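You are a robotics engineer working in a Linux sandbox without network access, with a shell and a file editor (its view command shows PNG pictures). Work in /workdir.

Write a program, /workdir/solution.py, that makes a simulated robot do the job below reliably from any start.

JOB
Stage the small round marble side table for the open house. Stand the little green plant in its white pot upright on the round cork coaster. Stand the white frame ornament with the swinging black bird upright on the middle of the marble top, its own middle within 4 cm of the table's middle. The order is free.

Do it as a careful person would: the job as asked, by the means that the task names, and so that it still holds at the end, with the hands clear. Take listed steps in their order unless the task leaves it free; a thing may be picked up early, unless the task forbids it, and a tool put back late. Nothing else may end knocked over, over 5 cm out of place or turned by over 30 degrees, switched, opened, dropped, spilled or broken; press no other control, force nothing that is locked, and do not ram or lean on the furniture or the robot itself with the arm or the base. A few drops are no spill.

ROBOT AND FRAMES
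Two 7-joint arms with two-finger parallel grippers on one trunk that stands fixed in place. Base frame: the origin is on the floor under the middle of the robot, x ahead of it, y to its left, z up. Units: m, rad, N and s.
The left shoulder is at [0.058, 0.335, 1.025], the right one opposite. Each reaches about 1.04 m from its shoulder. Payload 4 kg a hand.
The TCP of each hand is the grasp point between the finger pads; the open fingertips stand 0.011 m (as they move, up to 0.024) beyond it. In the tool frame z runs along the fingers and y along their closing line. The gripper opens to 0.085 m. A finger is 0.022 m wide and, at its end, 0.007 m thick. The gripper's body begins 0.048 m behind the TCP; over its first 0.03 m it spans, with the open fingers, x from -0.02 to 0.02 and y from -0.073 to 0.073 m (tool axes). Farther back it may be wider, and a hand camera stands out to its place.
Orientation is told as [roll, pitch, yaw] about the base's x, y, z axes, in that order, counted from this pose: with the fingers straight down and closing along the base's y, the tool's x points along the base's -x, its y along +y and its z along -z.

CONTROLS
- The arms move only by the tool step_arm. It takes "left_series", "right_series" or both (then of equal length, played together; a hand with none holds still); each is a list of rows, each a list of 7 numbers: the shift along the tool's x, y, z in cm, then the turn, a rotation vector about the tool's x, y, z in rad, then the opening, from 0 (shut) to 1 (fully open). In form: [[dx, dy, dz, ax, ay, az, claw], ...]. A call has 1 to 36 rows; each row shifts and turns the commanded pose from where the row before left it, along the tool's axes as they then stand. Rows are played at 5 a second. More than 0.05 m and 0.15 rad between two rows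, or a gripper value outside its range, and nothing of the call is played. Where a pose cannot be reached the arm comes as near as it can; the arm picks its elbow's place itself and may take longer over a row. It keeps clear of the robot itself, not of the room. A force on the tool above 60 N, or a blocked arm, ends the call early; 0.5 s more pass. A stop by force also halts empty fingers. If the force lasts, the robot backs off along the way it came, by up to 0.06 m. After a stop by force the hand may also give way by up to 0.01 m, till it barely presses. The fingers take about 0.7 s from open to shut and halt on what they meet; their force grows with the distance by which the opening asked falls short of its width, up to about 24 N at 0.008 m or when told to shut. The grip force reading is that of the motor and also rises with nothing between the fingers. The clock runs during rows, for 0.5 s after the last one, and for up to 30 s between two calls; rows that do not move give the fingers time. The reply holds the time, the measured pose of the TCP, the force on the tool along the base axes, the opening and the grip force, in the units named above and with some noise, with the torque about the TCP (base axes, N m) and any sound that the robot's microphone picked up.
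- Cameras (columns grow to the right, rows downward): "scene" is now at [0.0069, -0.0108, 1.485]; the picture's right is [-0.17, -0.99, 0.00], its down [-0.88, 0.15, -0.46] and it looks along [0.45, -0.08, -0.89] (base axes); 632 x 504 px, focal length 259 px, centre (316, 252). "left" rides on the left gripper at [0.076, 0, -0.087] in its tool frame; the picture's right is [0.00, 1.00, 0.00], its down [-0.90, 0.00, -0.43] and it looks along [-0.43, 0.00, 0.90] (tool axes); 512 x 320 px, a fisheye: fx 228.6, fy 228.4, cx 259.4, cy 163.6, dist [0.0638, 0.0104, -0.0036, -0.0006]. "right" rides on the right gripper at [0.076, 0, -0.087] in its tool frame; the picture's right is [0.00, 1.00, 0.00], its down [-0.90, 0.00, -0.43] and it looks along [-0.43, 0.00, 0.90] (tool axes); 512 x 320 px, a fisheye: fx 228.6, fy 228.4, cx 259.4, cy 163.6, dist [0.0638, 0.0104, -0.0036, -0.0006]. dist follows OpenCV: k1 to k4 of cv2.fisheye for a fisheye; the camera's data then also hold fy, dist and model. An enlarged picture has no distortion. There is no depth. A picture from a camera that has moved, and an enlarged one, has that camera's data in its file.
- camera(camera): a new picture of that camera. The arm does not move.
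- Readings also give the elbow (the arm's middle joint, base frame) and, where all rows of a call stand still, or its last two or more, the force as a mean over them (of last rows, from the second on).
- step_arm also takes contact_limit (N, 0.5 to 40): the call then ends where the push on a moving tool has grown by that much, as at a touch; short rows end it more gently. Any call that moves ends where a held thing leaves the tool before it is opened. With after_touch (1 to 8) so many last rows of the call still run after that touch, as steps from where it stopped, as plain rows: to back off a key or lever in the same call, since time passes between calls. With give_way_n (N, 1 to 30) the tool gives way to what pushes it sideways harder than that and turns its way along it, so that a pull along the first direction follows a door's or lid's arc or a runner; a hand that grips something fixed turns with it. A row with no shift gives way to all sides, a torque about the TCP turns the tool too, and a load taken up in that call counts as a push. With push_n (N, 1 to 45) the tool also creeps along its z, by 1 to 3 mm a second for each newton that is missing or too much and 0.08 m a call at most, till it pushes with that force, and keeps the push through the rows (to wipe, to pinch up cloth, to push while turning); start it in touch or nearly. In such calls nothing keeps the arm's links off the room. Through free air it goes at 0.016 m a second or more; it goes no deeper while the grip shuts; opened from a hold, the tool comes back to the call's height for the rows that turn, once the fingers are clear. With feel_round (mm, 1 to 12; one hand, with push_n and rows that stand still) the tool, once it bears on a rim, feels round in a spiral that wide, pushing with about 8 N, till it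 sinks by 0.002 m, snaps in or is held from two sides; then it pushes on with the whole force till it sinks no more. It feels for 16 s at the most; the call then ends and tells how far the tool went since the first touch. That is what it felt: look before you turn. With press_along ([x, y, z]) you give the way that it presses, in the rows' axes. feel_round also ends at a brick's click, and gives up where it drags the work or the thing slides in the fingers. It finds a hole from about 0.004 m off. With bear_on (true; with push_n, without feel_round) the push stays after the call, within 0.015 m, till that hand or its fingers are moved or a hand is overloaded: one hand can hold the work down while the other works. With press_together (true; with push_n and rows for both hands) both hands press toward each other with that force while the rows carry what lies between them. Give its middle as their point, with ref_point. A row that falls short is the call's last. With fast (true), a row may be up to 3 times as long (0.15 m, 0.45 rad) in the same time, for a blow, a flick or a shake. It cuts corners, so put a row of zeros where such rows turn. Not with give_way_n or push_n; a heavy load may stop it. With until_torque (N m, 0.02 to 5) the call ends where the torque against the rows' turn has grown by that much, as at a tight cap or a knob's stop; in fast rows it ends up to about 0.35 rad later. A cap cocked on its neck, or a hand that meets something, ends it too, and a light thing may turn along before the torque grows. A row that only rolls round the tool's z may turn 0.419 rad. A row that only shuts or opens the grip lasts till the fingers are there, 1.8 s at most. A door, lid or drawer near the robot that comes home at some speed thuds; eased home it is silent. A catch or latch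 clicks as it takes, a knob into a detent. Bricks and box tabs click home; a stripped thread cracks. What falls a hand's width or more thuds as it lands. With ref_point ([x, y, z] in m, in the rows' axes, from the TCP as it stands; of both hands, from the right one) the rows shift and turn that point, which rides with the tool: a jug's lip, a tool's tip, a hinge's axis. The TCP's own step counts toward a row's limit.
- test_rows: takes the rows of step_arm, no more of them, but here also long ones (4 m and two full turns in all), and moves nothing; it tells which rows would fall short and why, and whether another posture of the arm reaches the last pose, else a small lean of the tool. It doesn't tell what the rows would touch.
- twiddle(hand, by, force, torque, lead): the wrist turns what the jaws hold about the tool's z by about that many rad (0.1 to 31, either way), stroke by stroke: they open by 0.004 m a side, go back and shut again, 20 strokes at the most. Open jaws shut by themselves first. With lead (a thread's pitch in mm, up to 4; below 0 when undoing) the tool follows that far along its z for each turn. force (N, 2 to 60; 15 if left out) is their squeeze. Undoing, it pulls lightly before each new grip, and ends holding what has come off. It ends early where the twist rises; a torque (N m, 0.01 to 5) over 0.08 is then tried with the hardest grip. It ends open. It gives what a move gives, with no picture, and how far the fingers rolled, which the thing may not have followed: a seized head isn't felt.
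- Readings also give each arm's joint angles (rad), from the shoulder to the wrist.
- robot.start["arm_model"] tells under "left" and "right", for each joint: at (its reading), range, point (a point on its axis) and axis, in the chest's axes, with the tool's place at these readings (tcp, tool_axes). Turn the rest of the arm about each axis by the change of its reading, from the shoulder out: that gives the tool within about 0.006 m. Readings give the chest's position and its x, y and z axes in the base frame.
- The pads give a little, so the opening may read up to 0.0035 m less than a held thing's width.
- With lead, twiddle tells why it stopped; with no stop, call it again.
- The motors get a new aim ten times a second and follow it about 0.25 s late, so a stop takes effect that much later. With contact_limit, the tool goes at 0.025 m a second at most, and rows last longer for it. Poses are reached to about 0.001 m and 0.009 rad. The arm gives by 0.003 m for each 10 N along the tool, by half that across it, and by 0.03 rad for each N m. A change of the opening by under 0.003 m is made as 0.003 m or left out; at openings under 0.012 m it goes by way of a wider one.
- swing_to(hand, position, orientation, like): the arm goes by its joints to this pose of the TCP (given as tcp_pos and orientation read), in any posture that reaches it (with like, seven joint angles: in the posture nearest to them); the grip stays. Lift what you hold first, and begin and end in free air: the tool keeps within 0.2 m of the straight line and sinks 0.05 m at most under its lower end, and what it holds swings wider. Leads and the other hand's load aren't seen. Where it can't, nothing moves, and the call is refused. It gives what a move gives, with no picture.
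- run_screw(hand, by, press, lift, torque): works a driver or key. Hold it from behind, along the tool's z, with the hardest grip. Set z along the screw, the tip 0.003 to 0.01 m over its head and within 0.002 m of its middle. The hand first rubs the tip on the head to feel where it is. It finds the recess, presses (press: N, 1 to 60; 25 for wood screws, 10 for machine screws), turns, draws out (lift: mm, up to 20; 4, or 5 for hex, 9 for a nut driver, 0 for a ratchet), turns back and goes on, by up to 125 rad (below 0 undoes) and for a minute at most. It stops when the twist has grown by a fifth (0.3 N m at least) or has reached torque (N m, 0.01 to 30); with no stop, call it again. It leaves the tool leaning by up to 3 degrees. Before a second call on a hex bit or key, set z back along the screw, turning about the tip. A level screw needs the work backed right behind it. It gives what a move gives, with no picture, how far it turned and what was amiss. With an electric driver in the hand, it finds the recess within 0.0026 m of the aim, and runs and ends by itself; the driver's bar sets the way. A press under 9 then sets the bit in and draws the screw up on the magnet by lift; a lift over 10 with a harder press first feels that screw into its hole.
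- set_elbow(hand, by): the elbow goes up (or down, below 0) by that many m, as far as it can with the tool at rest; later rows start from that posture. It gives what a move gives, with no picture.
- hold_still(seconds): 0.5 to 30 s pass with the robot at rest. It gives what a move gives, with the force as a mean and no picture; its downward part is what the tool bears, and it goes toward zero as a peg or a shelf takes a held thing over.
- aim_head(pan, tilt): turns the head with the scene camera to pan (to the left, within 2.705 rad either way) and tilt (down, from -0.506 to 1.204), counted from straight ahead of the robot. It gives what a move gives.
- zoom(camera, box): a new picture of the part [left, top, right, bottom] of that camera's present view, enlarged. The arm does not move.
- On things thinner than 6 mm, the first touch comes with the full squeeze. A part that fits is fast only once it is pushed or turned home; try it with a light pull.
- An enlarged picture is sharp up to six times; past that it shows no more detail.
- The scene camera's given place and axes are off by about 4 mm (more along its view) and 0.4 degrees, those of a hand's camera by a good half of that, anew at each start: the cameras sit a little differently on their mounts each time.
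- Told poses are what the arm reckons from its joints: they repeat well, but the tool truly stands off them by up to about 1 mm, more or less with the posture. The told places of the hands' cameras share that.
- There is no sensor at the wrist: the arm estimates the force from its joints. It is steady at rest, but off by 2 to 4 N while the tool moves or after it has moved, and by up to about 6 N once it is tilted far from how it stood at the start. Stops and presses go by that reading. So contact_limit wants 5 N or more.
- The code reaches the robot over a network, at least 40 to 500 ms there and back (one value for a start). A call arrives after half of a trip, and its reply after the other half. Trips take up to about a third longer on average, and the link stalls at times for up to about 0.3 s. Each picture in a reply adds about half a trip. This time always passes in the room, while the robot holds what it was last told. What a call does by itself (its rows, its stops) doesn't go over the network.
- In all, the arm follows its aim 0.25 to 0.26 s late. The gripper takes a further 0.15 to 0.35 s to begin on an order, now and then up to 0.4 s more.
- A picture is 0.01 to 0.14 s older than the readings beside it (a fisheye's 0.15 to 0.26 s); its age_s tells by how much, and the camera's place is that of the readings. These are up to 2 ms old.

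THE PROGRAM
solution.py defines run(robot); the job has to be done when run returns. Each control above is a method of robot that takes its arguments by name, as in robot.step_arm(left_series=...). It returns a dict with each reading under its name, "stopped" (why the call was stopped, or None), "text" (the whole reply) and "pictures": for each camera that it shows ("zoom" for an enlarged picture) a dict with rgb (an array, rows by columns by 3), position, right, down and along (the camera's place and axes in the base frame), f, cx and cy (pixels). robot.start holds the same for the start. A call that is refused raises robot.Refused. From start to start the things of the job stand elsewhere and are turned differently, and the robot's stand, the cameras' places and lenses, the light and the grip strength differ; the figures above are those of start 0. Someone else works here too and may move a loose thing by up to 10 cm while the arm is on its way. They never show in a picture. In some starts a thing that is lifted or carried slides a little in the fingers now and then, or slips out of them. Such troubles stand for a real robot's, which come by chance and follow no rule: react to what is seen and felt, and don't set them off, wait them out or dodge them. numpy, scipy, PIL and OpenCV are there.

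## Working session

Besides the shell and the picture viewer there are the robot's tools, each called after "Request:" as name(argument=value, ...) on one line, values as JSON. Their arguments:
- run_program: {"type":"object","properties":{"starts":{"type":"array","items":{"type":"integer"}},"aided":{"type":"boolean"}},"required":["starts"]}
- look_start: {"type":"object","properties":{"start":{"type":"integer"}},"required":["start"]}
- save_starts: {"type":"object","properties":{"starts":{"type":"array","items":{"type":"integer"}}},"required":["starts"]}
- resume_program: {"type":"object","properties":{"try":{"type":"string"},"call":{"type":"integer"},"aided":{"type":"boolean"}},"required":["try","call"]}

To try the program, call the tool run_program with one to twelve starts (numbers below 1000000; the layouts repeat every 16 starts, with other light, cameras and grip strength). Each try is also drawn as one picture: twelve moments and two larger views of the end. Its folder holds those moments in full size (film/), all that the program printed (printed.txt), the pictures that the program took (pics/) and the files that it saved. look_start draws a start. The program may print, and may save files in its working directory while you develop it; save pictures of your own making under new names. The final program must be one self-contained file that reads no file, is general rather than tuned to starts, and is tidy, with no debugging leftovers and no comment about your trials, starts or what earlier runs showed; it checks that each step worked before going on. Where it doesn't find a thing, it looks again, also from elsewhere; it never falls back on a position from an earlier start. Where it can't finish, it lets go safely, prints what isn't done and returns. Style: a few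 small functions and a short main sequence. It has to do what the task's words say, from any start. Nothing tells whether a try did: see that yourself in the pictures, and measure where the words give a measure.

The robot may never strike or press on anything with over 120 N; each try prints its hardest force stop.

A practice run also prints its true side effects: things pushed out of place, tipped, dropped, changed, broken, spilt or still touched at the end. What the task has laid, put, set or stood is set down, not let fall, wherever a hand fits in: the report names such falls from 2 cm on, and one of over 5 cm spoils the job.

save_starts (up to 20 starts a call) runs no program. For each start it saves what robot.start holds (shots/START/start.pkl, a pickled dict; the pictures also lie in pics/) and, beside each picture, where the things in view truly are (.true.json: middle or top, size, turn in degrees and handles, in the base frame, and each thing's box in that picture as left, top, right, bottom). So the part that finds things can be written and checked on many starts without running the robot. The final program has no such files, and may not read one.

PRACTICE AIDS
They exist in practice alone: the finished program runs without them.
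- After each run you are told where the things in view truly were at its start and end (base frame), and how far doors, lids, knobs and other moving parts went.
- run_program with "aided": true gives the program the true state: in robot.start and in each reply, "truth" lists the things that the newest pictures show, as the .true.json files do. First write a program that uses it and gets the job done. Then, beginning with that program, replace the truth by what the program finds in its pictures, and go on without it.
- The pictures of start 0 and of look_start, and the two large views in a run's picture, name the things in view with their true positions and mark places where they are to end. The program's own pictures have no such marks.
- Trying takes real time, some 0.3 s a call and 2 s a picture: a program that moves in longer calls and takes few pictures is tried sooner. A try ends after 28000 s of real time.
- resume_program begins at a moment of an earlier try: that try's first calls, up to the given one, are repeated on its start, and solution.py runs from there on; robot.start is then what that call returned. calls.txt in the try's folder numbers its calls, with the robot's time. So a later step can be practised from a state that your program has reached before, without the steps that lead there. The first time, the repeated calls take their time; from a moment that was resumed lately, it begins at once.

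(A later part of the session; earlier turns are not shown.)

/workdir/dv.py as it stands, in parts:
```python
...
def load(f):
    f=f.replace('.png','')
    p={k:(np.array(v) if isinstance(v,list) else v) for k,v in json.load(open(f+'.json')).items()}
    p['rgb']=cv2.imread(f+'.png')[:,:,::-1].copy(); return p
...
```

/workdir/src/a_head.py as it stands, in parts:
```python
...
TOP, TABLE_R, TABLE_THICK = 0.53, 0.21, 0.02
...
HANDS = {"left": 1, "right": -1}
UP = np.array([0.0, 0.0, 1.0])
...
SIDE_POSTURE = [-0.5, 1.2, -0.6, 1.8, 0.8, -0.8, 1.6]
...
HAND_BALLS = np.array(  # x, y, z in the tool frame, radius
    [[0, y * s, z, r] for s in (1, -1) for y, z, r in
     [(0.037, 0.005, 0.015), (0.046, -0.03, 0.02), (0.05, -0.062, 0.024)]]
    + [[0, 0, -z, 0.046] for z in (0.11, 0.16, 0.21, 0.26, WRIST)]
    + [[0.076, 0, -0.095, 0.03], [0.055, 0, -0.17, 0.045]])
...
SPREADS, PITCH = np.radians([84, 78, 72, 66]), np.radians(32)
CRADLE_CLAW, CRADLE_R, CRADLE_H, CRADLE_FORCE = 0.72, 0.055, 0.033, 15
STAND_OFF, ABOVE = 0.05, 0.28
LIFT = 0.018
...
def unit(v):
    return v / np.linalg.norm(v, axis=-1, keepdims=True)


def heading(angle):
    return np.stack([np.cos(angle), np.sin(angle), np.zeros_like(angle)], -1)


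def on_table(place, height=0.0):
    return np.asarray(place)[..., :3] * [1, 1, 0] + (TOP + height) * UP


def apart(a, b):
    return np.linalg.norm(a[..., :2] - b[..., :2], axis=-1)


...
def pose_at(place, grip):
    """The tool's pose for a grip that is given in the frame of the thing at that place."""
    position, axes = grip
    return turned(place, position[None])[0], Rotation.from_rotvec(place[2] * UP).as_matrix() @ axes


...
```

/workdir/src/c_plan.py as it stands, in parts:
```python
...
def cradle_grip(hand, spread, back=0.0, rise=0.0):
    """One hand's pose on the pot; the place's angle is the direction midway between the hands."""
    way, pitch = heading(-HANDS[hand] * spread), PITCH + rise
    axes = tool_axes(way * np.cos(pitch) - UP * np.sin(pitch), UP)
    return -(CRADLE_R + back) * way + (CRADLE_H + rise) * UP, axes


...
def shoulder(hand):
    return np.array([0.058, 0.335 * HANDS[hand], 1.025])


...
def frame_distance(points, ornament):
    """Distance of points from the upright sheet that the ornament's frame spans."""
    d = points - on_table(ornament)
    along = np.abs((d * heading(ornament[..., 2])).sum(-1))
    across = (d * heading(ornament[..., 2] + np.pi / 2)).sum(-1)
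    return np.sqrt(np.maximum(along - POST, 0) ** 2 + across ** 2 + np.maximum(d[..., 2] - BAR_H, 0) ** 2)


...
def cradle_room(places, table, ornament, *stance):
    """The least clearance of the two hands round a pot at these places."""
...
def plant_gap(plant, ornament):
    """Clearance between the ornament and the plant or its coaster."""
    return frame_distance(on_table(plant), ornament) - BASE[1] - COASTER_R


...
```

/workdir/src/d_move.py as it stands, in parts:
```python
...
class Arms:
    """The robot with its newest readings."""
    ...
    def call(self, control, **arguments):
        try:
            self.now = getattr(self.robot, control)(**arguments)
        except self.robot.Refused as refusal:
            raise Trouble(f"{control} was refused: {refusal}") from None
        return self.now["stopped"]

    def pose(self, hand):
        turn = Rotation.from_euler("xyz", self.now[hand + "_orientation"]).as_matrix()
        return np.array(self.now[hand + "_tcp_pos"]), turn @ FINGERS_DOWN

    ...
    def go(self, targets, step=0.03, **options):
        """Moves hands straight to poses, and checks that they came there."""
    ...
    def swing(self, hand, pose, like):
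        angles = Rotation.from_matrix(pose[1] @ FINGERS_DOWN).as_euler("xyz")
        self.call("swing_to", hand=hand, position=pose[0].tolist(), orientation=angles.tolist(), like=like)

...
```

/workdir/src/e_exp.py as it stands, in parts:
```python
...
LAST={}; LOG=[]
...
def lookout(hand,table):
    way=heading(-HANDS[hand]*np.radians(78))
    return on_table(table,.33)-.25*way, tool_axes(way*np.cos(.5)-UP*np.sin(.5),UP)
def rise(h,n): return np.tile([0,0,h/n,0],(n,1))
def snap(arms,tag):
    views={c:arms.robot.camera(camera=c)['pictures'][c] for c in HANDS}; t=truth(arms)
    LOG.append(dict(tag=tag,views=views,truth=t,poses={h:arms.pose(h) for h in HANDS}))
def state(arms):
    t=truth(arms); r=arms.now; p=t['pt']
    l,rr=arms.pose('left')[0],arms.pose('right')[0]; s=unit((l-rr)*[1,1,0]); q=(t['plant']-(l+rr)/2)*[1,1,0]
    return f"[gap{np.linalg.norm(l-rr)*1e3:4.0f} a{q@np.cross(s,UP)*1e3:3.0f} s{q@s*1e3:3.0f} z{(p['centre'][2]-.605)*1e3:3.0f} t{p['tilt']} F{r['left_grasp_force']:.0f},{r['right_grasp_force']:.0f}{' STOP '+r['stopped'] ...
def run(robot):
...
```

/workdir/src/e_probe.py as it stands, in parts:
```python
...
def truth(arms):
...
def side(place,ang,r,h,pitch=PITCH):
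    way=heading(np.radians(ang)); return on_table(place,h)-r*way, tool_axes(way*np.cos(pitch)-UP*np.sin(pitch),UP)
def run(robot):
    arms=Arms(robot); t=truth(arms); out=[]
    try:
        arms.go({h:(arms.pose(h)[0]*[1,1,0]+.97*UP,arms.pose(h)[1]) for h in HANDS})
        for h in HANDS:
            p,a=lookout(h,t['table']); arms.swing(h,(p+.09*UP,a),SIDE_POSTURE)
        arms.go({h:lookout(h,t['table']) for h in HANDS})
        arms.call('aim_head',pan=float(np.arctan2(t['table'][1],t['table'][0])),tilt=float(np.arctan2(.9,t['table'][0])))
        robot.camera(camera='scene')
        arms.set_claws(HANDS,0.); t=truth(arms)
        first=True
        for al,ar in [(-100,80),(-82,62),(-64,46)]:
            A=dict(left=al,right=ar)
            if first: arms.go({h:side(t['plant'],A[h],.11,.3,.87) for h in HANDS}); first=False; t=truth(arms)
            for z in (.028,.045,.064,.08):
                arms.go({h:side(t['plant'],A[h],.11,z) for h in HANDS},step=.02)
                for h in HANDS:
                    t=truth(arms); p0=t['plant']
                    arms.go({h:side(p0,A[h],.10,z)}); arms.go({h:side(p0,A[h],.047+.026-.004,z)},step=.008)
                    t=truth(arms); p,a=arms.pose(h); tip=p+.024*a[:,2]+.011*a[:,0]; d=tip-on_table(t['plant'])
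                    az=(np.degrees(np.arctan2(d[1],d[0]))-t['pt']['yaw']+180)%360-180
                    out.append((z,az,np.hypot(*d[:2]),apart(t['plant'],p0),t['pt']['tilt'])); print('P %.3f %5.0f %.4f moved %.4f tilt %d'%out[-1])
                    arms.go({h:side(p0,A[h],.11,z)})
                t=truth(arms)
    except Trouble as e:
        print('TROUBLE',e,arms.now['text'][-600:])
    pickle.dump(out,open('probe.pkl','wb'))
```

```bash
cd /workdir; for d in 002_start1 003_start0 004_start0 005_start0 006_start0 008_start2; do echo "=== $d"; tail -n 32 runs/$d/solution.py | cut -c1-220; echo ---; head -c 2500 runs/$d/printed.txt; done
```

```text
=== 002_start1
---
=== 003_start0
        n=t['name']
        if n=='marble side table' and 'top' in t: o['table']=np.array(t['top'])
        if n=='coaster' and 'top' in t: o['coaster']=np.array(t['top'])
        if n=='potted succulent': o['plant']=np.array(t['centre']); o['plant_t']=t
        if n=='swing ornament': o['orn']=np.array(t['centre']); o['orn_t']=t
    return o
def proj(p,X):
    d=np.asarray(X)-p['position']; x,y,z=d@p['right'],d@p['down'],d@p['along']
    if p.get('model')=='fisheye':
        r=np.hypot(x,y); th=np.arctan2(r,z); k=p['dist']; td=th*(1+k[0]*th**2+k[1]*th**4+k[2]*th**6+k[3]*th**8)
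        return np.stack([p['cx']+p['f']*td*x/r,p['cy']+p['fy']*td*y/r],-1)
    return np.stack([p['cx']+p['f']*x/z,p['cy']+p['f']*y/z],-1)
def run(robot):
    r=robot.start; t=parse(r['truth']['things'] if isinstance(r['truth'],dict) else r['truth']); print(t)
    sc=r['pictures']['scene']
    for c,w in [(t['table']+[0,0,.06],80),(t['plant'],45)]:
        u,v=proj(sc,c); z=robot.zoom(camera='scene',box=[int(u-w*1.25),int(v-w),int(u+w*1.25),int(v+w)])
        print({k:(v if k!='rgb' else v.shape) for k,v in z['pictures']['zoom'].items()}, z['text'])
    def go(h,p1,R1):
        nonlocal r
        p,R=pose(r,h); rows=rows_to(p,R,np.array(p1),R1,1)
        print(robot.test_rows(**{h+'_series':rows})['text'])
        r=robot.step_arm(**{h+'_series':rows}); print(r['text'], list(r['pictures']))
    P=t['plant']
    for az,el,dist in [(-90,15,.17),(-60,0,.17)]:
        a,e=np.radians([az,el]); d=np.array([np.cos(a)*np.cos(e),np.sin(a)*np.cos(e),-np.sin(e)])
        R=frame(d,[0,0,1]); p=np.array([P[0],P[1],0.58])-d*dist
        if az==-90: go('left',p+[0,.05,.25],R)
        go('left',p,R)
        pic=robot.camera(camera='left')['pictures']['left']; u,v=proj(pic,P)
        z=robot.zoom(camera='left',box=[int(u-100),int(v-80),int(u+100),int(v+80)])
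        print({k:(v if k!='rgb' else v.shape) for k,v in z['pictures']['zoom'].items()}, z['text'])
---
{'plant': array([0.486, 0.114, 0.605]), 'plant_t': {'name': 'potted succulent', 'centre': [0.486, 0.114, 0.605], 'size': [0.136, 0.134, 0.15], 'yaw': -45.0, 'tilt': 0, 'foot_top_z': [0.53, 0.68]}, 'coaster': array([ 0.527, -0.054,  0.536]), 'orn': array([0.637, 0.064, 0.659]), 'orn_t': {'name': 'swing ornament', 'centre': [0.637, 0.064, 0.659], 'size': [0.17, 0.064, 0.257], 'yaw': 46.0, 'tilt': 0, 'foot_top_z': [0.53, 0.787]}, 'table': array([ 0.569, -0.007,  0.53 ])}
{'position': array([ 0.0069, -0.0108,  1.485 ]), 'right': array([-0.1703, -0.9854,  0.    ]), 'down': array([-0.8772,  0.1516, -0.4555]), 'along': array([ 0.4488, -0.0776, -0.8902]), 'f': 817.0, 'cx': 394.8, 'cy': 318.1, 'age_s': 0.016, 'rgb': (504, 632, 3)} 3.15 times; it has an f, cx and cy of its own
{'position': array([ 0.0069, -0.0108,  1.485 ]), 'right': array([-0.1703, -0.9854,  0.    ]), 'down': array([-0.8772,  0.1516, -0.4555]), 'along': array([ 0.4488, -0.0776, -0.8902]), 'f': 1452.4, 'cx': 618.4, 'cy': 257.6, 'age_s': 0.018, 'rgb': (504, 632, 3)} 5.60 times; it has an f, cx and cy of its own
every row is in reach
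time_s: 4.5
left_tcp_pos: [0.4853, 0.3285, 0.8743]
left_orientation: [0.002, 1.309, 1.567]
left_contact_force: [2.2, -1.9, -1.6]
left_wrist_torque: [-0.37, -0.56, 0.21]
left_gripper_width: 0.0851
left_grasp_force: 0.0
left_joint angles: [-1.009, 1.223, -0.71, 1.552, -0.443, 1.278, 2.321]
left_elbow: [0.264, 0.6671, 1.172]
right_tcp_pos: [0.6017, -0.1768, 0.8626]
right_orientation: [0.0, 0.0, -0.002]
right_contact_force: [-0.9, -1.3, 0.8]
right_wrist_torque: [0.2, -0.14, -0.05]
right_gripper_width: 0.0851
right_grasp_force: 0.1
right_joint angles: [-0.073, 0.876, -0.691, 1.314, 0.565, 1.148, 2.471]
right_elbow: [0.379, -0.3599, 1.2981]
left joints allow a turn about the tool's z of: [1.92, -5.934]
chest position: [0.0, -0.0, 1.0249]
chest axes: [[1.0, 0.0, 0.0], [0.0, 1.0, 0.0], [0.0, 0.0, 1.0]]
head pan, tilt: [-0.171, 1.098] []
every row is in reach
time_s: 6.8
left_tcp_pos: [0.4869, 0.2774, 0.6238]
left_orientation: [-0.002, 1.312, 1.569]
left_contact_force: [3.2, -0.7, 0.0]
left_wrist_torque: [-0.27, -0.49, 0.04]
left_gripper_width: 0.0851
left_grasp_force: 0.0
left_joint angles: [-0.867, 1.73, -0.586, 1.285, -0.36, 1.122, 2.55]
left_elbow: [0.3238, 0.6511, 0.9612]
right_tcp_pos: [0.6017, -0.1767, 0.8627]
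right_orientation: [0.0, 0.0, -0.002]
right_contact_force: [0.4, -1.2, 0.7]
right_wrist_torque: [0.22, 0.02, -0.01]
right_gripper_width: 0.0851
right_grasp_force: 0.0=== 004_start0
        if n=='potted succulent': o['plant']=np.array(t['centre']); o['plant_t']=t
        if n=='swing ornament': o['orn']=np.array(t['centre']); o['orn_t']=t
    return o
def proj(p,X):
    d=np.asarray(X)-p['position']; x,y,z=d@p['right'],d@p['down'],d@p['along']
    if p.get('model')=='fisheye':
        r=np.hypot(x,y); th=np.arctan2(r,z); k=p['dist']; td=th*(1+k[0]*th**2+k[1]*th**4+k[2]*th**6+k[3]*th**8)
        return np.stack([p['cx']+p['f']*td*x/r,p['cy']+p['fy']*td*y/r],-1)
    return np.stack([p['cx']+p['f']*x/z,p['cy']+p['f']*y/z],-1)
def run(robot):
    r=robot.start
    def show(tag,h='left'):
        t=parse(r['truth']['things'] if isinstance(r.get('truth'),dict) else r.get('truth',[]))
        print(tag,r['time_s'],r[h+'_tcp_pos'],r[h+'_contact_force'],r[h+'_wrist_torque'],r[h+'_gripper_width'],r[h+'_grasp_force'],r['stopped'],t.get('plant_t'))
    def go(h,p1,R1,claw,step=.04,**k):
        nonlocal r
        p,R=pose(r,h); rows=rows_to(p,R,np.array(p1),R1,claw,step)
        r=robot.step_arm(**{h+'_series':rows},**k); show('go')
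    def look():
        nonlocal r
        r2=robot.zoom(camera='scene',box=[215,195,325,283]); robot.camera(camera='left')
    C=np.array([.481,.108,0])
    R=rot_of([0,0,0])
    go('left',C+[0,0,.80],R,0)
    look()
    go('left',C+[0,0,.73],R,0)
    go('left',C+[0,0,.60],R,0,step=.005,contact_limit=5); print(r['text'])
    look()
    go('left',C+[0,0,.75],R,0)
    go('left',C+[0,.045,.73],R,0.5)
    go('left',C+[0,.045,.61],R,0.5,step=.005,contact_limit=5); print(r['text'])
    look()
---
go 1.6 [0.4808, 0.1073, 0.8] [0.7, 0.6, 1.3] [-0.23, 0.1, 0.27] 0.0 18.5 None {'name': 'potted succulent', 'centre': [0.486, 0.114, 0.605], 'size': [0.136, 0.134, 0.15], 'yaw': -45.0, 'tilt': 0, 'foot_top_z': [0.53, 0.68]}
go 3.2 [0.4804, 0.1088, 0.7295] [1.8, -1.0, 0.4] [0.24, 0.35, 0.16] 0.0 18.4 None {'name': 'potted succulent', 'centre': [0.487, 0.113, 0.605], 'size': [0.136, 0.134, 0.15], 'yaw': -45.0, 'tilt': 0, 'foot_top_z': [0.53, 0.68]}
go 5.3 [0.481, 0.1082, 0.704] [0.4, 0.6, 2.1] [-0.17, 0.13, 0.09] 0.0 19.3 stopped in row 7 (left hand): the force on the tool changed by as much as was asked; the commanded pose now lies on the row's line, as far along as the tool got {'name': 'potted succulent', 'centre': [0.511, 0.097, 0.605], 'size': [0.136, 0.134, 0.15], 'yaw': -47.0, 'tilt': 0, 'foot_top_z': [0.53, 0.68]}
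time_s: 5.3
left_tcp_pos: [0.481, 0.1082, 0.704]
left_orientation: [-0.005, 0.0, -0.005]
left_contact_force: [0.4, 0.6, 2.1]
left_wrist_torque: [-0.17, 0.13, 0.09]
left_gripper_width: 0.0
left_grasp_force: 19.3
left_joint angles: [0.171, 0.965, -0.49, 1.745, 0.723, 0.616, 2.058]
left_elbow: [0.4, 0.2772, 1.2669]
right_tcp_pos: [0.6017, -0.1767, 0.8626]
right_orientation: [0.0, 0.0, -0.002]
right_contact_force: [-0.6, -1.0, 0.3]
right_wrist_torque: [0.2, -0.1, 0.03]
right_gripper_width: 0.0851
right_grasp_force: 0.0
right_joint angles: [-0.073, 0.876, -0.691, 1.314, 0.565, 1.148, 2.471]
right_elbow: [0.379, -0.3599, 1.2981]
left joints allow a turn about the tool's z of: [1.396, -6.283]
chest position: [0.0, -0.0, 1.0249]
chest axes: [[1.0, 0.0, 0.0], [0.0, 1.0, 0.0], [0.0, 0.0, 1.0]]
head pan, tilt: [-0.171, 1.098]
stopped in row 7 (left hand): the force on the tool changed by as much as was asked; the commanded pose now lies on the row's line, as far along as the tool got
go 7.0 [0.4813, 0.1083, 0.75] [1.4, -0.7, 0.5] [0.07, 0.21, 0.14] 0.0 18.9 None {'name': 'potted succulent', 'centre': [0.511, 0.097, 0.605], 'size': [0.136, 0.134, 0.15], 'yaw': -47.0, 'tilt': 0, 'foot_top_z': [0.53, 0.68]}
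go 8.5 [0.4804, 0.1527, 0.7299] [1.0, 1.7, 0.6] [-0.26, 0.08, 0.26] 0.0428 0.0 None {'name': 'potted succulent', 'centre': [0.511, 0.097, 0.605], 'size': [0.136, 0.134, 0.15], 'yaw': -47.0, 'tilt': 0, 'foot_top_z': [0.53, 0.68]}
go 10.7 [0.4807, 0.1531, 0.7023] [2.8, 1.7, 2.6] [-0.13, 0.51, 0.09] 0.0428 0.1 stopped in row 8 (left hand): the force on the tool changed by as much as was asked; the commanded pose now lies on the row's line, as far along as=== 005_start0
        r=np.hypot(x,y); th=np.arctan2(r,z); k=p['dist']; td=th*(1+k[0]*th**2+k[1]*th**4+k[2]*th**6+k[3]*th**8)
        return np.stack([p['cx']+p['f']*td*x/r,p['cy']+p['fy']*td*y/r],-1)
    return np.stack([p['cx']+p['f']*x/z,p['cy']+p['f']*y/z],-1)
def run(robot):
    r=robot.start
    def T(): return parse(r['truth']['things'] if isinstance(r.get('truth'),dict) else r.get('truth',[]))
    def show(tag,h='left'):
        t=T()['plant_t']
        print(tag,r['time_s'],r[h+'_tcp_pos'],r[h+'_contact_force'],r[h+'_gripper_width'],(r['stopped'] or '')[:20],t['centre'],t['yaw'],t['tilt'], 'rel',(np.array(r[h+'_tcp_pos'])-t['centre']).round(4))
    def go(h,p1,R1,claw,step=.04,**k):
        nonlocal r
        p,R=pose(r,h); rows=rows_to(p,R,np.array(p1),R1,claw,step)
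        r=robot.step_arm(**{h+'_series':rows},**k)
    C=np.array([.481,.108,0])
    R=rot_of([0,0,0])
    go('left',C+[0,0,.73],R,0)
    r=robot.hold_still(seconds=3); show('wait')
    for d in [(0,0),(0,.02),(0,.04),(0,.05),(0,.06),(0,.07),(0,.08),(-.04,0),(-.05,0),(-.06,0),(-.07,0),(-.08,0),(-.09,0)]:
        C=T()['plant']*[1,1,0]+[*d,0]
        go('left',C+[0,0,.715],R,0)
        go('left',C+[0,0,.64],R,0,step=.003,contact_limit=5); show(f'probe {d}')
        go('left',C+[0,0,.715],R,0)
    R=frame([0,-1,0],[0,0,1])
    go('left',T()['plant']*[1,1,0]+[0,.16,.75],R,0)
    for z in [.585,.60,.615,.63,.645,.66]:
        C=T()['plant']*[1,1,0]
        go('left',C+[0,.12,z],R,0)
        for y in np.arange(.10,.04,-.003):
            go('left',C+[0,y,z],R,0)
            if np.linalg.norm(T()['plant'][:2]-C[:2])>.0025: break
        show(f'side {z}')
        go('left',C+[0,.12,z],R,0)
---
wait 5.7 [0.4808, 0.1078, 0.73] [1.0, 0.0, 0.4] 0.0  [0.486, 0.114, 0.605] -45.0 0 rel [-0.0052 -0.0062  0.125 ]
probe (0, 0) 8.4 [0.4856, 0.114, 0.7039] [0.5, -0.8, 2.7] 0.0 stopped in row 6 (le [0.486, 0.114, 0.605] -45.0 0 rel [-0.0004  0.      0.0989]
probe (0, 0.02) 12.0 [0.4861, 0.1338, 0.7041] [-0.6, -0.9, 1.7] 0.0 stopped in row 6 (le [0.486, 0.114, 0.605] -45.0 0 rel [0.0001 0.0198 0.0991]
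probe (0, 0.04) 15.6 [0.4861, 0.1544, 0.704] [0.9, -0.2, 2.0] 0.0 stopped in row 6 (le [0.486, 0.114, 0.605] -45.0 0 rel [0.0001 0.0404 0.099 ]
probe (0, 0.05) 19.5 [0.4857, 0.1642, 0.6981] [0.4, 0.1, 1.2] 0.0 stopped in row 8 (le [0.486, 0.114, 0.605] -45.0 0 rel [-0.0003  0.0502  0.0931]
probe (0, 0.06) 24.6 [0.4859, 0.1743, 0.6816] [1.9, -0.8, 1.3] 0.0 stopped in row 14 (l [0.486, 0.114, 0.605] -45.0 0 rel [-0.0001  0.0603  0.0766]
probe (0, 0.07) 29.9 [0.4868, 0.1842, 0.6791] [1.2, -0.3, -0.4] 0.0 stopped in row 14 (l [0.486, 0.114, 0.605] -45.0 0 rel [0.0008 0.0702 0.0741]
probe (0, 0.08) 37.4 [0.4863, 0.194, 0.6491] [0.8, 0.4, 1.2] 0.0 stopped in row 25 (l [0.486, 0.114, 0.605] -45.0 0 rel [0.0003 0.08   0.0441]
probe (-0.04, 0) 41.6 [0.4466, 0.1135, 0.7039] [1.5, 0.0, 0.6] 0.0 stopped in row 6 (le [0.486, 0.114, 0.605] -45.0 0 rel [-0.0394 -0.0005  0.0989]
probe (-0.05, 0) 45.4 [0.4355, 0.1144, 0.7038] [1.5, -1.1, 0.5] 0.0 stopped in row 6 (le [0.486, 0.114, 0.605] -45.0 0 rel [-0.0505  0.0004  0.0988]
probe (-0.06, 0) 48.9 [0.4257, 0.1127, 0.7035] [0.6, -1.2, 0.9] 0.0 stopped in row 5 (le [0.486, 0.114, 0.605] -45.0 0 rel [-0.0603 -0.0013  0.0985]
probe (-0.07, 0) 53.9 [0.4167, 0.1139, 0.6831] [2.0, 0.3, 0.5] 0.0 stopped in row 13 (l [0.486, 0.114, 0.605] -45.0 0 rel [-0.0693 -0.0001  0.0781]
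probe (-0.08, 0) 61.5 [0.4055, 0.1136, 0.6452] [0.4, -0.1, -0.3] 0.0 stopped in row 26 (l [0.486, 0.114, 0.605] -46.0 0 rel [-0.0805 -0.0004  0.0402]
probe (-0.09, 0) 69.5 [0.396, 0.1143, 0.6397] [1.0, -1.3, -0.3] 0.0  [0.486, 0.114, 0.605] -46.0 0 rel [-0.09    0.0003  0.0347]
side 0.585 88.9 [0.4849, 0.1745, 0.5853] [3.6, -0.7, 1.7] 0.0  [0.485, 0.108, 0.605] -45.0 0 rel [-0.0001  0.0665 -0.0197]
side 0.6 103.0 [0.4846, 0.168, 0.6006] [3.4, -0.1, 0.4] 0.0  [0.485, 0.101, 0.605] -45.0 0 rel [-0.0004  0.067  -0.0044]
side 0.615 116.5 [0.4852, 0.1639, 0.6153] [4.0, 1.2, -0.1] 0.0  [0.485, 0.097, 0.605] -45.0 0 rel [0.0002 0.0669 0.0103]
side 0.63 125.5 [0.4847, 0.175, 0.6296] [2.9, 0.5, 1.0] 0.0  [0.485, 0.091, 0.605] -44.0 0 rel [-0.0003  0.084   0.0246]
side 0.645 === 006_start0
        r=np.hypot(x,y); th=np.arctan2(r,z); k=p['dist']; td=th*(1+k[0]*th**2+k[1]*th**4+k[2]*th**6+k[3]*th**8)
        return np.stack([p['cx']+p['f']*td*x/r,p['cy']+p['fy']*td*y/r],-1)
    return np.stack([p['cx']+p['f']*x/z,p['cy']+p['f']*y/z],-1)
def run(robot):
    r=robot.start
    def T(): return parse(r['truth']['things'] if isinstance(r.get('truth'),dict) else r.get('truth',[]))
    def show(tag,h='left'):
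        t=T()['plant_t']
        print(tag,r['time_s'],r[h+'_tcp_pos'],r[h+'_contact_force'],r[h+'_wrist_torque'],r[h+'_gripper_width'],r[h+'_grasp_force'],(r['stopped'] or '')[:60],t['centre'],t['yaw'],t['tilt'], 'rel',(np.array(r[h+'_tcp_pos']
    def go(h,p1,R1,claw,step=.04,**k):
        nonlocal r
        p,R=pose(r,h); rows=rows_to(p,R,np.array(p1),R1,claw,step)
        r=robot.step_arm(**{h+'_series':rows},**k)
    for el,claw in [(0,0),(0,.88),(20,0)]:
        e=np.radians(el)
        R=frame([0,-np.cos(e),-np.sin(e)],[0,0,1])
        C=T()['plant']*[1,1,0]+[-.004,-.004,0]
        if el==0 and claw==0: go('left',C+[0,.16,.75],R,1)
        go('left',C+[0,.1,.595],R,1)
        C=T()['plant']*[1,1,0]+[-.004,-.004,0]
        go('left',C+[0,.05,.595],R,1); show('near')
        go('left',C+[0,.026,.595],R,1,step=.004); show('in')
        robot.camera(camera='left')
        r=robot.step_arm(left_series=[[0]*6+[claw]]*3); show('shut')
        go('left',C+[0,.026,.615],R,claw,step=.005); show('up')
        r=robot.hold_still(seconds=3); show('held')
        robot.camera(camera='left')
        go('left',C+[-.05,.026,.615],R,claw,step=.03); show('carry')
        go('left',C+[0,.026,.615],R,claw,step=.03); show('carry')
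        go('left',C+[0,.026,.595],R,claw,step=.005); show('down')
        r=robot.step_arm(left_series=[[0]*6+[1]]*3); show('open')
        go('left',C+[0,.1,.595],R,1); show('back')
---
near 6.8 [0.4821, 0.1598, 0.5943] [3.9, 0.1, -0.1] [-0.18, -0.65, -0.06] 0.0851 0.2  [0.486, 0.114, 0.605] -45.0 0 rel [-0.0039  0.0458 -0.0107]
in 8.6 [0.4822, 0.1358, 0.5955] [3.1, 1.2, -0.5] [-0.32, -0.75, 0.27] 0.0851 0.1  [0.484, 0.11, 0.605] -48.0 0 rel [-0.0018  0.0258 -0.0095]
shut 11.1 [0.4825, 0.1362, 0.5956] [1.6, 0.3, -0.3] [-0.16, -0.66, 0.29] 0.0844 23.6  [0.484, 0.11, 0.605] -48.0 0 rel [-0.0015  0.0262 -0.0094]
up 12.6 [0.482, 0.1357, 0.6147] [3.5, -0.6, -2.4] [0.2, -0.65, -0.14] 0.0832 20.9  [0.483, 0.108, 0.623] -49.0 4 rel [-0.001   0.0277 -0.0083]
held 16.3 [0.4819, 0.1355, 0.6144] [3.5, -0.6, -2.5] [0.21, -0.66, -0.13] 0.0832 21.5  [0.483, 0.108, 0.622] -49.0 4 rel [-0.0011  0.0275 -0.0076]
carry 17.6 [0.4321, 0.1369, 0.6161] [2.1, 1.0, -0.8] [-0.34, -0.87, 0.19] 0.0844 0.8  [0.433, 0.111, 0.608] -48.0 4 rel [-0.0009  0.0259  0.0081]
carry 18.8 [0.4818, 0.1345, 0.615] [1.5, -0.8, -1.6] [-0.62, -0.64, 0.05] 0.0832 22.1  [0.483, 0.107, 0.607] -50.0 3 rel [-0.0012  0.0275  0.008 ]
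down 21.3 [0.4831, 0.1375, 0.5952] [3.2, -2.0, 1.6] [-0.04, -0.81, 0.09] 0.0749 22.6 stopped in row 5 (left hand): the held thing left the tool;  [0.484, 0.099, 0.605] -44.0 0 rel [-0.0009  0.0385 -0.0098]
open 22.9 [0.4831, 0.1375, 0.5952] [2.5, -2.4, 1.1] [0.04, -0.86, 0.03] 0.0851 0.0  [0.484, 0.099, 0.605] -44.0 0 rel [-0.0009  0.0385 -0.0098]
back 24.8 [0.4816, 0.2095, 0.5949] [2.7, -2.1, 0.5] [-0.2, -0.76, 0.19] 0.0851 0.0  [0.484, 0.099, 0.605] -44.0 0 rel [-0.0024  0.1105 -0.0101]
near 27.5 [0.4796, 0.1448, 0.595] [4.4, -0.5, -0.2] [-0.24, -0.76, -0.14] 0.0851 0.0  [0.484, 0.099, 0.605] -44.0 0 rel [-0.0044  0.0458 -0.01  ]
in 29.3 [0.4808, 0.1212, 0.595] [4.2, -1.1, -0.6] [-0.36, -0.67, 0.03] 0.0851 0.8  [0.483, 0.095, 0.605] -49.0 0 rel [-0.0022  0.0262 -0.01  ]
shut 31.6 [0.4809, 0.1216, 0.5949] [2.9, -1.2, -0.6] [-0.29, -0.67, 0.03] 0.0836 23.4  [0.482, 0.094, 0.605] -49.0 0 rel [-0.0011  0.0276 -0.0101]
up 33.2 [0.4799, 0.1208, 0.6147] [3.6, -1.1, -4.7] [-0.06, -0.71, -0.13] 0.0832 23.2  [0.481, 0.093, 0.624] -49.0 3 rel [-0.0011  0.0278 -0.0093]
held 36.9 [0.4789, 0.1208, 0.6149] [4.0, -2.2, -4.5] [-0.15, -0.7, -0.18] 0.0832 23.2  [0.48, 0.093, 0.624] -49.0 2 rel [-0.0011  0.0278 -0.0091]
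carry 38.2 [0.431, 0.1203, 0.6155] [2.9, -3.3, -0.7] [-0.06, -0.69, 0.09] 0.0745 3.1 stopped in row 2 (left hand): the held thing left the tool;  [0.433, 0.08, 0.613] -43.0 13 rel [-0.002   0.0403  0.0025]
carry 39.3 [0.4792, 0.1213, 0.6161] [2.4, -1.8, 0.6] [-0.2=== 008_start2
    o={}
    for t in things:
        n=t['name']
        if n=='marble side table' and 'top' in t: o['table']=np.array(t['top'])
        if n=='coaster' and 'top' in t: o['coaster']=np.array(t['top'])
        if n=='potted succulent': o['plant']=np.array(t['centre']); o['plant_t']=t
        if n=='swing ornament': o['orn']=np.array(t['centre']); o['orn_t']=t
    return o
def proj(p,X):
    d=np.asarray(X)-p['position']; x,y,z=d@p['right'],d@p['down'],d@p['along']
    if p.get('model')=='fisheye':
        r=np.hypot(x,y); th=np.arctan2(r,z); k=p['dist']; td=th*(1+k[0]*th**2+k[1]*th**4+k[2]*th**6+k[3]*th**8)
        return np.stack([p['cx']+p['f']*td*x/r,p['cy']+p['fy']*td*y/r],-1)
    return np.stack([p['cx']+p['f']*x/z,p['cy']+p['f']*y/z],-1)
def run(robot):
    r=robot.start
    def T(): return parse(r['truth']['things'] if isinstance(r.get('truth'),dict) else r.get('truth',[]))
    def go(h,p1,R1,claw,step=.04,**k):
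        nonlocal r
        p,R=pose(r,h); rows=rows_to(p,R,np.array(p1),R1,claw,step)
        r=robot.step_arm(**{h+'_series':rows},**k)
    tb=T()['table']*[1,1,0]; R=rot_of([0,0,0])
    for d in [(-.2,-.3),(-.1,-.25),(-.1,-.3),(-.1,-.35),(-.1,-.42),(0,-.25),(0,-.3),(0,-.35),(0,-.45),(.1,-.22),(.1,-.27),(.18,-.2)]:
        C=tb+[*d,0]
        go('right',C+[0,0,.80],R,0)
        go('right',C+[0,0,.52],R,0,step=.008,contact_limit=6)
        print(d,round(r['right_tcp_pos'][2]-.024,3),bool(r['stopped']))
        go('right',C+[0,0,.80],R,0)
    go('right',[.35,-.5,1.0],R,0)
    robot.zoom(camera='scene',box=[220,60,560,330])
    robot.camera(camera='right')
    print(robot.aim_head(pan=-.2,tilt=1.0)['pictures'].keys())
---
(-0.2, -0.3) 0.495 False
(-0.1, -0.25) 0.517 True
(-0.1, -0.3) 0.585 True
(-0.1, -0.35) 0.592 True
(-0.1, -0.42) 0.519 True
(0, -0.25) 0.611 True
(0, -0.3) 0.624 True
(0, -0.35) 0.605 True
(0, -0.45) 0.495 False
(0.1, -0.22) 0.653 True
(0.1, -0.27) 0.657 True
(0.18, -0.2) 0.682 True
dict_keys([])tail: cannot open 'runs/002_start1/solution.py' for reading: No such file or directory
head: cannot open 'runs/002_start1/printed.txt' for reading: No such file or directory
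```

```bash
cd /workdir/src; python - <<'E'
s=open('e_probe.py').read()
i=s.index("        first=True"); j=s.index("    except Trouble")
s=s[:i]+'''        first=True; P45=np.radians(45); home=t['plant']
        def at(p,h,r,z): # upper corner of the tip at radius r, height z
            q,a=side(p,A[h],r,z,P45); return q-.024*a[:,2]-.011*a[:,0],a
        def free(p,h):
            q,a=at(p,h,.085,.09); b=q+HAND_BALLS[:,:3]@a.T
            return (frame_distance(b,t['ornament'])-HAND_BALLS[:,3]).min()>.01 and np.linalg.norm(q-.31*a[:,2]-shoulder(h))<.725
        for al in (-115,-103,-91,-79,-67):
            A=dict(left=al,right=al+180)
            if not all(free(truth(arms)['plant'],h) for h in HANDS): print('skip',al); continue
            if first: arms.go({h:at(t['plant'],h,.09,.3) for h in HANDS}); first=False; t=truth(arms)
            for z in (.092,.104,.116,.128,.14):
                t=truth(arms)
                if plant_gap(t['plant'],t['ornament'])<.02 or not all(free(t['plant'],h) for h in HANDS): break
                arms.go({h:at(t['plant'],h,.092,z) for h in HANDS},step=.02)
                for h in HANDS:
                    t=truth(arms); p0=t['plant']
                    arms.go({h:at(p0,h,.05,z)},step=.007)
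                    t=truth(arms); p,a=arms.pose(h); tip=p+.024*a[:,2]+.011*a[:,0]; d=tip-on_table(t['plant'])
                    az=(np.degrees(np.arctan2(d[1],d[0]))-t['pt']['yaw']+180)%360-180
                    out.append((z,az,np.hypot(*d[:2]),apart(t['plant'],p0),t['pt']['tilt']))
                    arms.go({k:at(t['plant'],k,.092,z) for k in HANDS})
'''+s[j:]
open('e_probe2.py','w').write(s)
E
cat a_head.py c_plan.py d_move.py e_probe2.py > ../solution.py
```

```text
(no output)
```

Request:
run_program(starts=[1,2,7,11,9,15], aided=true)

```text
start 1: the program ran to its end; ended at 193 s after 133 calls; force stops 0; side effects: succulent tipped; succulent on the floor; picture: runs/015_start1/film.png
truly, at the start (base frame, m): potted succulent middle [0.481, 0.133, 0.605], turned -45.0 degrees; coaster top [0.43, -0.048, 0.536], turned -45.0 degrees; swing ornament middle [0.629, -0.092, 0.659], turned -69.0 degrees; marble side table top [0.564, 0.013, 0.53], turned -45.0 degrees; bird swing middle [0.629, -0.093, 0.634], turned to -1.9 degrees (shut -70.0, open 70.0); marble side table middle [0.564, 0.013, 0.265], turned -45.0 degrees
truly, at the end (base frame, m): potted succulent middle [0.231, 0.569, 0.063], turned -127.0 degrees; coaster top [0.43, -0.048, 0.536], turned -45.0 degrees; swing ornament middle [0.629, -0.092, 0.659], turned -69.0 degrees; marble side table top [0.564, 0.013, 0.53], turned -45.0 degrees
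truly, parts that move: bird swing turns from -70 (shut) to 70 (open) degrees: -1.9 at the start, -1.9 to -1.8 on the way, -1.8 at the end

start 2: the program ran to its end; ended at 125 s after 83 calls; force stops 0; side effects: none; picture: runs/015_start2/film.png
truly, at the start (base frame, m): potted succulent middle [0.475, 0.116, 0.605], turned 36.0 degrees; coaster top [0.416, -0.049, 0.536], turned -76.0 degrees; swing ornament middle [0.618, -0.075, 0.659], turned -149.0 degrees; marble side table top [0.532, 0.045, 0.53], turned -45.0 degrees; bird swing middle [0.617, -0.074, 0.634], turned to -1.9 degrees (shut -70.0, open 70.0); coaster middle [0.416, -0.049, 0.533], turned -76.0 degrees; marble side table middle [0.532, 0.045, 0.265], turned -45.0 degrees
truly, at the end (base frame, m): potted succulent middle [0.477, 0.125, 0.605], turned 49.0 degrees; coaster top [0.416, -0.049, 0.536], turned -76.0 degrees; swing ornament middle [0.618, -0.075, 0.659], turned -149.0 degrees; marble side table top [0.532, 0.045, 0.53], turned -45.0 degrees; bird swing middle [0.617, -0.074, 0.634], turned to -1.9 degrees (shut -70.0, open 70.0); coaster middle [0.416, -0.049, 0.533], turned -76.0 degrees; marble side table middle [0.532, 0.045, 0.265], turned -45.0 degrees
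truly, parts that move: bird swing turns from -70 (shut) to 70 (open) degrees: -1.9 at the start, -1.9 to -1.9 on the way, -1.9 at the end
skip -79
skip -67

start 7: the program ran to its end; ended at 199 s after 133 calls; force stops 0; side effects: none; picture: runs/015_start7/film.png
truly, at the start (base frame, m): potted succulent middle [0.597, 0.111, 0.605], turned -16.0 degrees; coaster top [0.523, -0.072, 0.536], turned -17.0 degrees; swing ornament middle [0.728, -0.014, 0.659], turned -127.0 degrees; marble side table top [0.605, 0.043, 0.53], turned -45.0 degrees; coaster middle [0.523, -0.072, 0.533], turned -17.0 degrees; bird swing middle [0.727, -0.014, 0.634], turned to -1.9 degrees (shut -70.0, open 70.0)
truly, at the end (base frame, m): potted succulent middle [0.552, -0.019, 0.605], turned -4.0 degrees; coaster top [0.52, -0.116, 0.536], turned -33.0 degrees; swing ornament middle [0.728, -0.014, 0.659], turned -127.0 degrees; coaster middle [0.52, -0.116, 0.533], turned -33.0 degrees; bird swing middle [0.727, -0.014, 0.634], turned to -1.8 degrees (shut -70.0, open 70.0); marble side table middle [0.605, 0.043, 0.265], turned -45.0 degrees
truly, parts that move: bird swing turns from -70 (shut) to 70 (open) degrees: -1.9 at the start, -1.9 to -1.8 on the way, -1.8 at the end

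start 11: the program ran to its end; ended at 31 s after 9 calls; force stops 1, the hardest at 81 N; side effects: succulent is still touched; picture: runs/015_start11/film.png
truly, at the start (base frame, m): potted succulent middle [0.562, 0.202, 0.605], turned 73.0 degrees; coaster top [0.479, 0.045, 0.536], turned -45.0 degrees; swing ornament middle [0.653, 0.02, 0.659], turned -138.0 degrees; marble side table top [0.613, 0.105, 0.53], turned -45.0 degrees; bird swing middle [0.652, 0.02, 0.634], turned to -1.9 degrees (shut -70.0, open 70.0); coaster middle [0.479, 0.045, 0.533], turned -45.0 degrees; marble side table middle [0.613, 0.105, 0.265], turned -45.0 degrees
truly, at the end (base frame, m): potted succulent middle [0.558, 0.155, 0.608], turned 62.0 degrees; coaster top [0.479, 0.045, 0.536], turned -45.0 degrees; swing ornament middle [0.653, 0.02, 0.659], turned -138.0 degrees; coaster middle [0.479, 0.045, 0.533], turned -45.0 degrees; bird swing middle [0.652, 0.02, 0.634], turned to -1.9 degrees (shut -70.0, open 70.0); marble side table middle [0.613, 0.105, 0.265], turned -45.0 degrees
truly, parts that move: bird swing turns from -70 (shut) to 70 (open) degrees: -1.9 at the start, -1.9 to -1.9 on the way, -1.9 at the end
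TROUBLE the left hand did not reach its place (stopped in row 11 (right hand): the force on the tool passed its limit at 81 N (the readings are from after the stop); the commanded pose is now the measured one) force: 25.8
right_joint angles: [0.012, 1.384, -0.803, 1.854, -0.145, -0.468, 1.279]
right_elbow: [0.4731, -0.332, 1.108]
left joints allow a turn about the tool's z of: [1.047, -5.585]
right joints allow a turn about the tool's z of: [5.76, -4.712]
chest position: [-0.0001, -0.0001, 1.0249]
chest axes: [[1.0, 0.0001, 0.0002], [-0.0001, 1.0, 0.0], [-0.0002, 0.0, 1.0]]
head pan, tilt: [0.169, 0.972]
stops so far: 1, the hardest at 81 N
stopped in row 11 (right hand): the force on the tool passed its limit at 81 N (the readings are from after the stop); the commanded pose is now the measured one

start 9: the program ran to its end; ended at 38 s after 13 calls; force stops 0; side effects: none; picture: runs/015_start9/film.png
truly, at the start (base frame, m): potted succulent middle [0.501, 0.158, 0.605], turned 44.0 degrees; coaster top [0.479, -0.049, 0.536], turned 42.0 degrees; swing ornament middle [0.622, 0.082, 0.659], turned 64.0 degrees; marble side table top [0.579, 0.069, 0.53], turned -45.0 degrees; bird swing middle [0.623, 0.082, 0.634], turned to -1.9 degrees (shut -70.0, open 70.0); coaster middle [0.479, -0.049, 0.533], turned 42.0 degrees
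truly, at the end (base frame, m): potted succulent middle [0.563, 0.17, 0.605], turned 39.0 degrees; coaster top [0.479, -0.049, 0.536], turned 42.0 degrees; swing ornament middle [0.622, 0.082, 0.659], turned 64.0 degrees; marble side table top [0.579, 0.069, 0.53], turned -45.0 degrees; bird swing middle [0.623, 0.082, 0.634], turned to -1.9 degrees (shut -70.0, open 70.0); coaster middle [0.479, -0.049, 0.533], turned 42.0 degrees; marble side table middle [0.579, 0.069, 0.265], turned -45.0 degrees
truly, parts that move: bird swing turns from -70 (shut) to 70 (open) degrees: -1.9 at the start, -1.9 to -1.9 on the way, -1.9 at the end
skip -103
skip -91
skip -79
skip -67

start 15: the program ran to its end; ended at 25 s after 11 calls; force stops 0; side effects: none; picture: runs/015_start15/film.png
truly, at the start (base frame, m): potted succulent middle [0.591, 0.044, 0.605], turned -149.0 degrees; coaster top [0.48, -0.107, 0.536], turned 118.0 degrees; swing ornament middle [0.684, -0.065, 0.659], turned 45.0 degrees; marble side table top [0.585, 0.002, 0.53], turned -45.0 degrees; bird swing middle [0.685, -0.066, 0.634], turned to -1.9 degrees (shut -70.0, open 70.0); coaster middle [0.48, -0.107, 0.533], turned 118.0 degrees; marble side table middle [0.585, 0.002, 0.265], turned -45.0 degrees
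truly, at the end (base frame, m): potted succulent middle [0.656, 0.052, 0.605], turned -156.0 degrees; coaster top [0.48, -0.107, 0.536], turned 118.0 degrees; swing ornament middle [0.684, -0.065, 0.659], turned 45.0 degrees; marble side table top [0.585, 0.002, 0.53], turned -45.0 degrees; bird swing middle [0.685, -0.066, 0.634], turned to -1.9 degrees (shut -70.0, open 70.0); coaster middle [0.48, -0.107, 0.533], turned 118.0 degrees; marble side table middle [0.585, 0.002, 0.265], turned -45.0 degrees
truly, parts that move: bird swing turns from -70 (shut) to 70 (open) degrees: -1.9 at the start, -1.9 to -1.9 on the way, -1.9 at the end
TROUBLE the left hand did not reach its place (out of reach) nd 0.0 rad)
right_tcp_pos: [0.5816, -0.0536, 0.6312]
right_orientation: [0.005, 0.784, -2.004]
right_contact_force: [-0.9, 1.2, -1.3]
right_wrist_torque: [-0.09, -0.07, -0.12]
right_gripper_width: 0.0
right_grasp_force: 21.2
right_joint angles: [-0.311, 1.452, -0.742, 1.765, 0.166, -0.202, 1.237]
right_elbow: [0.455, -0.465, 1.0791]
left joints allow a turn about the tool's z of: [1.047, -5.061]
right joints allow a turn about the tool's z of: [6.109, -4.538]
chest position: [-0.0001, 0.0001, 1.0249]
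chest axes: [[1.0, 0.0, 0.0], [0.0, 1.0, 0.0], [0.0, 0.0, 1.0]]
head pan, tilt: [0.002, 0.995]
```

```bash
cd /workdir; python - <<'E'
import pickle,glob,numpy as np
D=[]
for f in glob.glob('runs/015_*/probe.pkl'): D+=pickle.load(open(f,'rb'))
D=np.array(D)
for z in np.unique(D[:,0]):
    d=D[D[:,0]==z]; d=d[np.argsort(d[:,1])]
    print(z,' '.join('%d:%d%s'%(a,1e3*r,'*' if m<.002 else '') for _,a,r,m,t in d if r<.2))
E
```

```text
0.092 -154:50* -152:50* -149:51* -144:50* -133:50 -107:51* -94:50* -79:50* -75:51* -68:50* -65:50* -51:65 -42:67 -38:66 -35:65 30:50* 30:51* 31:51 35:50* 67:65 86:50* 102:69 103:69 112:67 113:66 129:49* 136:51* 141:51 141:51*
0.104 -155:55 -155:55 -144:54 -107:58 -92:53 -85:54 -75:55 -62:55 -61:55 -55:57 -45:65 -38:65 -35:63 26:54 27:54 38:56 71:64 85:55 95:59 104:68 114:65 114:64 127:55 133:54 141:55 144:55
0.116 -155:58 -154:59 -143:60 -105:61 -90:57 -85:58 -77:60 -63:59 -63:58 -54:58 -49:49* -48:63 -41:63 25:59 25:59 35:61 73:61 88:59 94:59 103:67 114:64 117:63 126:58 132:61 136:64 139:61
0.128 -156:55 -154:55 -138:55 -119:49* -105:54 -91:52 -86:53 -78:55 -63:54 -63:53 -53:52 -47:53 -44:53 25:54 26:54 35:55 60:50* 74:56 88:54 93:54 100:61 115:57 115:56 125:65 133:61 136:69
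0.14 -160:56 -156:63 -139:52* -120:50* -105:51* -90:49* -87:49* -77:50* -64:50* -63:49* -54:50* -46:49* -44:49* 21:50* 25:50* 41:50* 60:49* 73:51* 90:51* 92:49* 101:51* 115:50* 116:50* 125:54 131:50* 135:50*
```

```bash
cd /workdir/src; python - <<'E'
s=open('e_exp.py').read()
i=s.index("def run(robot)")
s=s[:i]+'''def run(robot):
    global CRADLE_H,PITCH,CRADLE_R
    arms=Arms(robot); t=truth(arms); PITCH=np.radians(40)
    def carry(steps):
        p,a=arms.pose('right'); pot=p+CRADLE_R*unit(a[:,2]*[1,1,0])
        return arms.carry(HANDS,steps,push_n=CRADLE_FORCE,press_together=True,ref_point=((pot-p)@a).tolist())
    try:
        arms.go({h:(arms.pose(h)[0]*[1,1,0]+.97*UP,arms.pose(h)[1]) for h in HANDS})
        for h in HANDS:
            p,a=lookout(h,t['table']); arms.swing(h,(p+.09*UP,a),SIDE_POSTURE)
        arms.go({h:lookout(h,t['table']) for h in HANDS})
        arms.call('aim_head',pan=float(np.arctan2(t['table'][1],t['table'][0])),tilt=float(np.arctan2(.9,t['table'][0])))
        robot.camera(camera='scene')
        t=truth(arms); home=t['plant'].copy()
        first=True
        for mid,sp,claw,CRADLE_H in [(m,s,c,z) for m,s in ((-25,72),(-12,86),(0,72)) for c in (.7,1.) for z in (.114,.106)]:
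            CRADLE_R=.073 if claw<.8 else .058
            t=truth(arms); place=t['plant']+[0,0,np.radians(mid)]; spread=np.radians(sp)
            if min(cradle_room(place,t['table'],t['ornament'],spread,b) for b in (0,STAND_OFF))<.008 or apart(place,t['table'])>.16: continue
            arms.claw.update(left=claw,right=claw)
            if first:
                for up in (.2,.1,.06):
                    arms.go({h:pose_at(place,cradle_grip(h,spread,STAND_OFF,up)) for h in HANDS}); first=False
                    place[:2]=truth(arms)['plant'][:2]
            arms.go({h:pose_at(place,cradle_grip(h,spread,STAND_OFF)) for h in HANDS},step=.02,contact_limit=12)
            snap(arms,'standoff')
            place[:2]=truth(arms)['plant'][:2]; yaw=LAST['pt']['yaw']
            arms.go({h:(lambda p,a:(p+HANDS[h]*.014*heading(place[2]+np.pi/2),a))(*pose_at(place,cradle_grip(h,spread))) for h in HANDS},step=.008)
            out=f"mid{mid:4d} sp{sp} c{claw} h{CRADLE_H} y{yaw-mid:4.0f} "
            s=carry(rise(0,8)); out+=state(arms); snap(arms,'pressed'); up=0
            if not s: s=carry(rise(LIFT,4)); out+=state(arms); snap(arms,'lifted')
            d=np.clip(home-truth(arms)['plant'],-.02,.02)
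            if not s: s=carry([[-.008,0,0,.02]]*3+[[.008+d[0]/3,d[1]/3,0,-.02]]*3); out+=state(arms)
            dz=TOP+CRADLE_H-.001-arms.pose('right')[0][2]
            if not s: s=carry(rise(dz,5)); out+=state(arms)
            p0=truth(arms)['plant']
            tg={h:(arms.pose(h)[0]-STAND_OFF*unit(arms.pose(h)[1][:,2]*[1,1,0]),arms.pose(h)[1]) for h in HANDS}
            for k in range(3):
                try: arms.go(tg,step=.006); break
                except Trouble as e: out+=' retry'
            print(out.replace('stopped in row ','r').replace(': the held thing left the tool;',''),'rel %.0f'%(1e3*apart(p0,truth(arms)['plant'])))
    except Trouble as e:
        print('TROUBLE',e,arms.now['text'][-300:])
    pickle.dump(LOG,open('log.pkl','wb'))
'''
open('e_exp2.py','w').write(s)
E
cat a_head.py c_plan.py d_move.py e_exp2.py > ../solution.py
```

```text
(no output)
```

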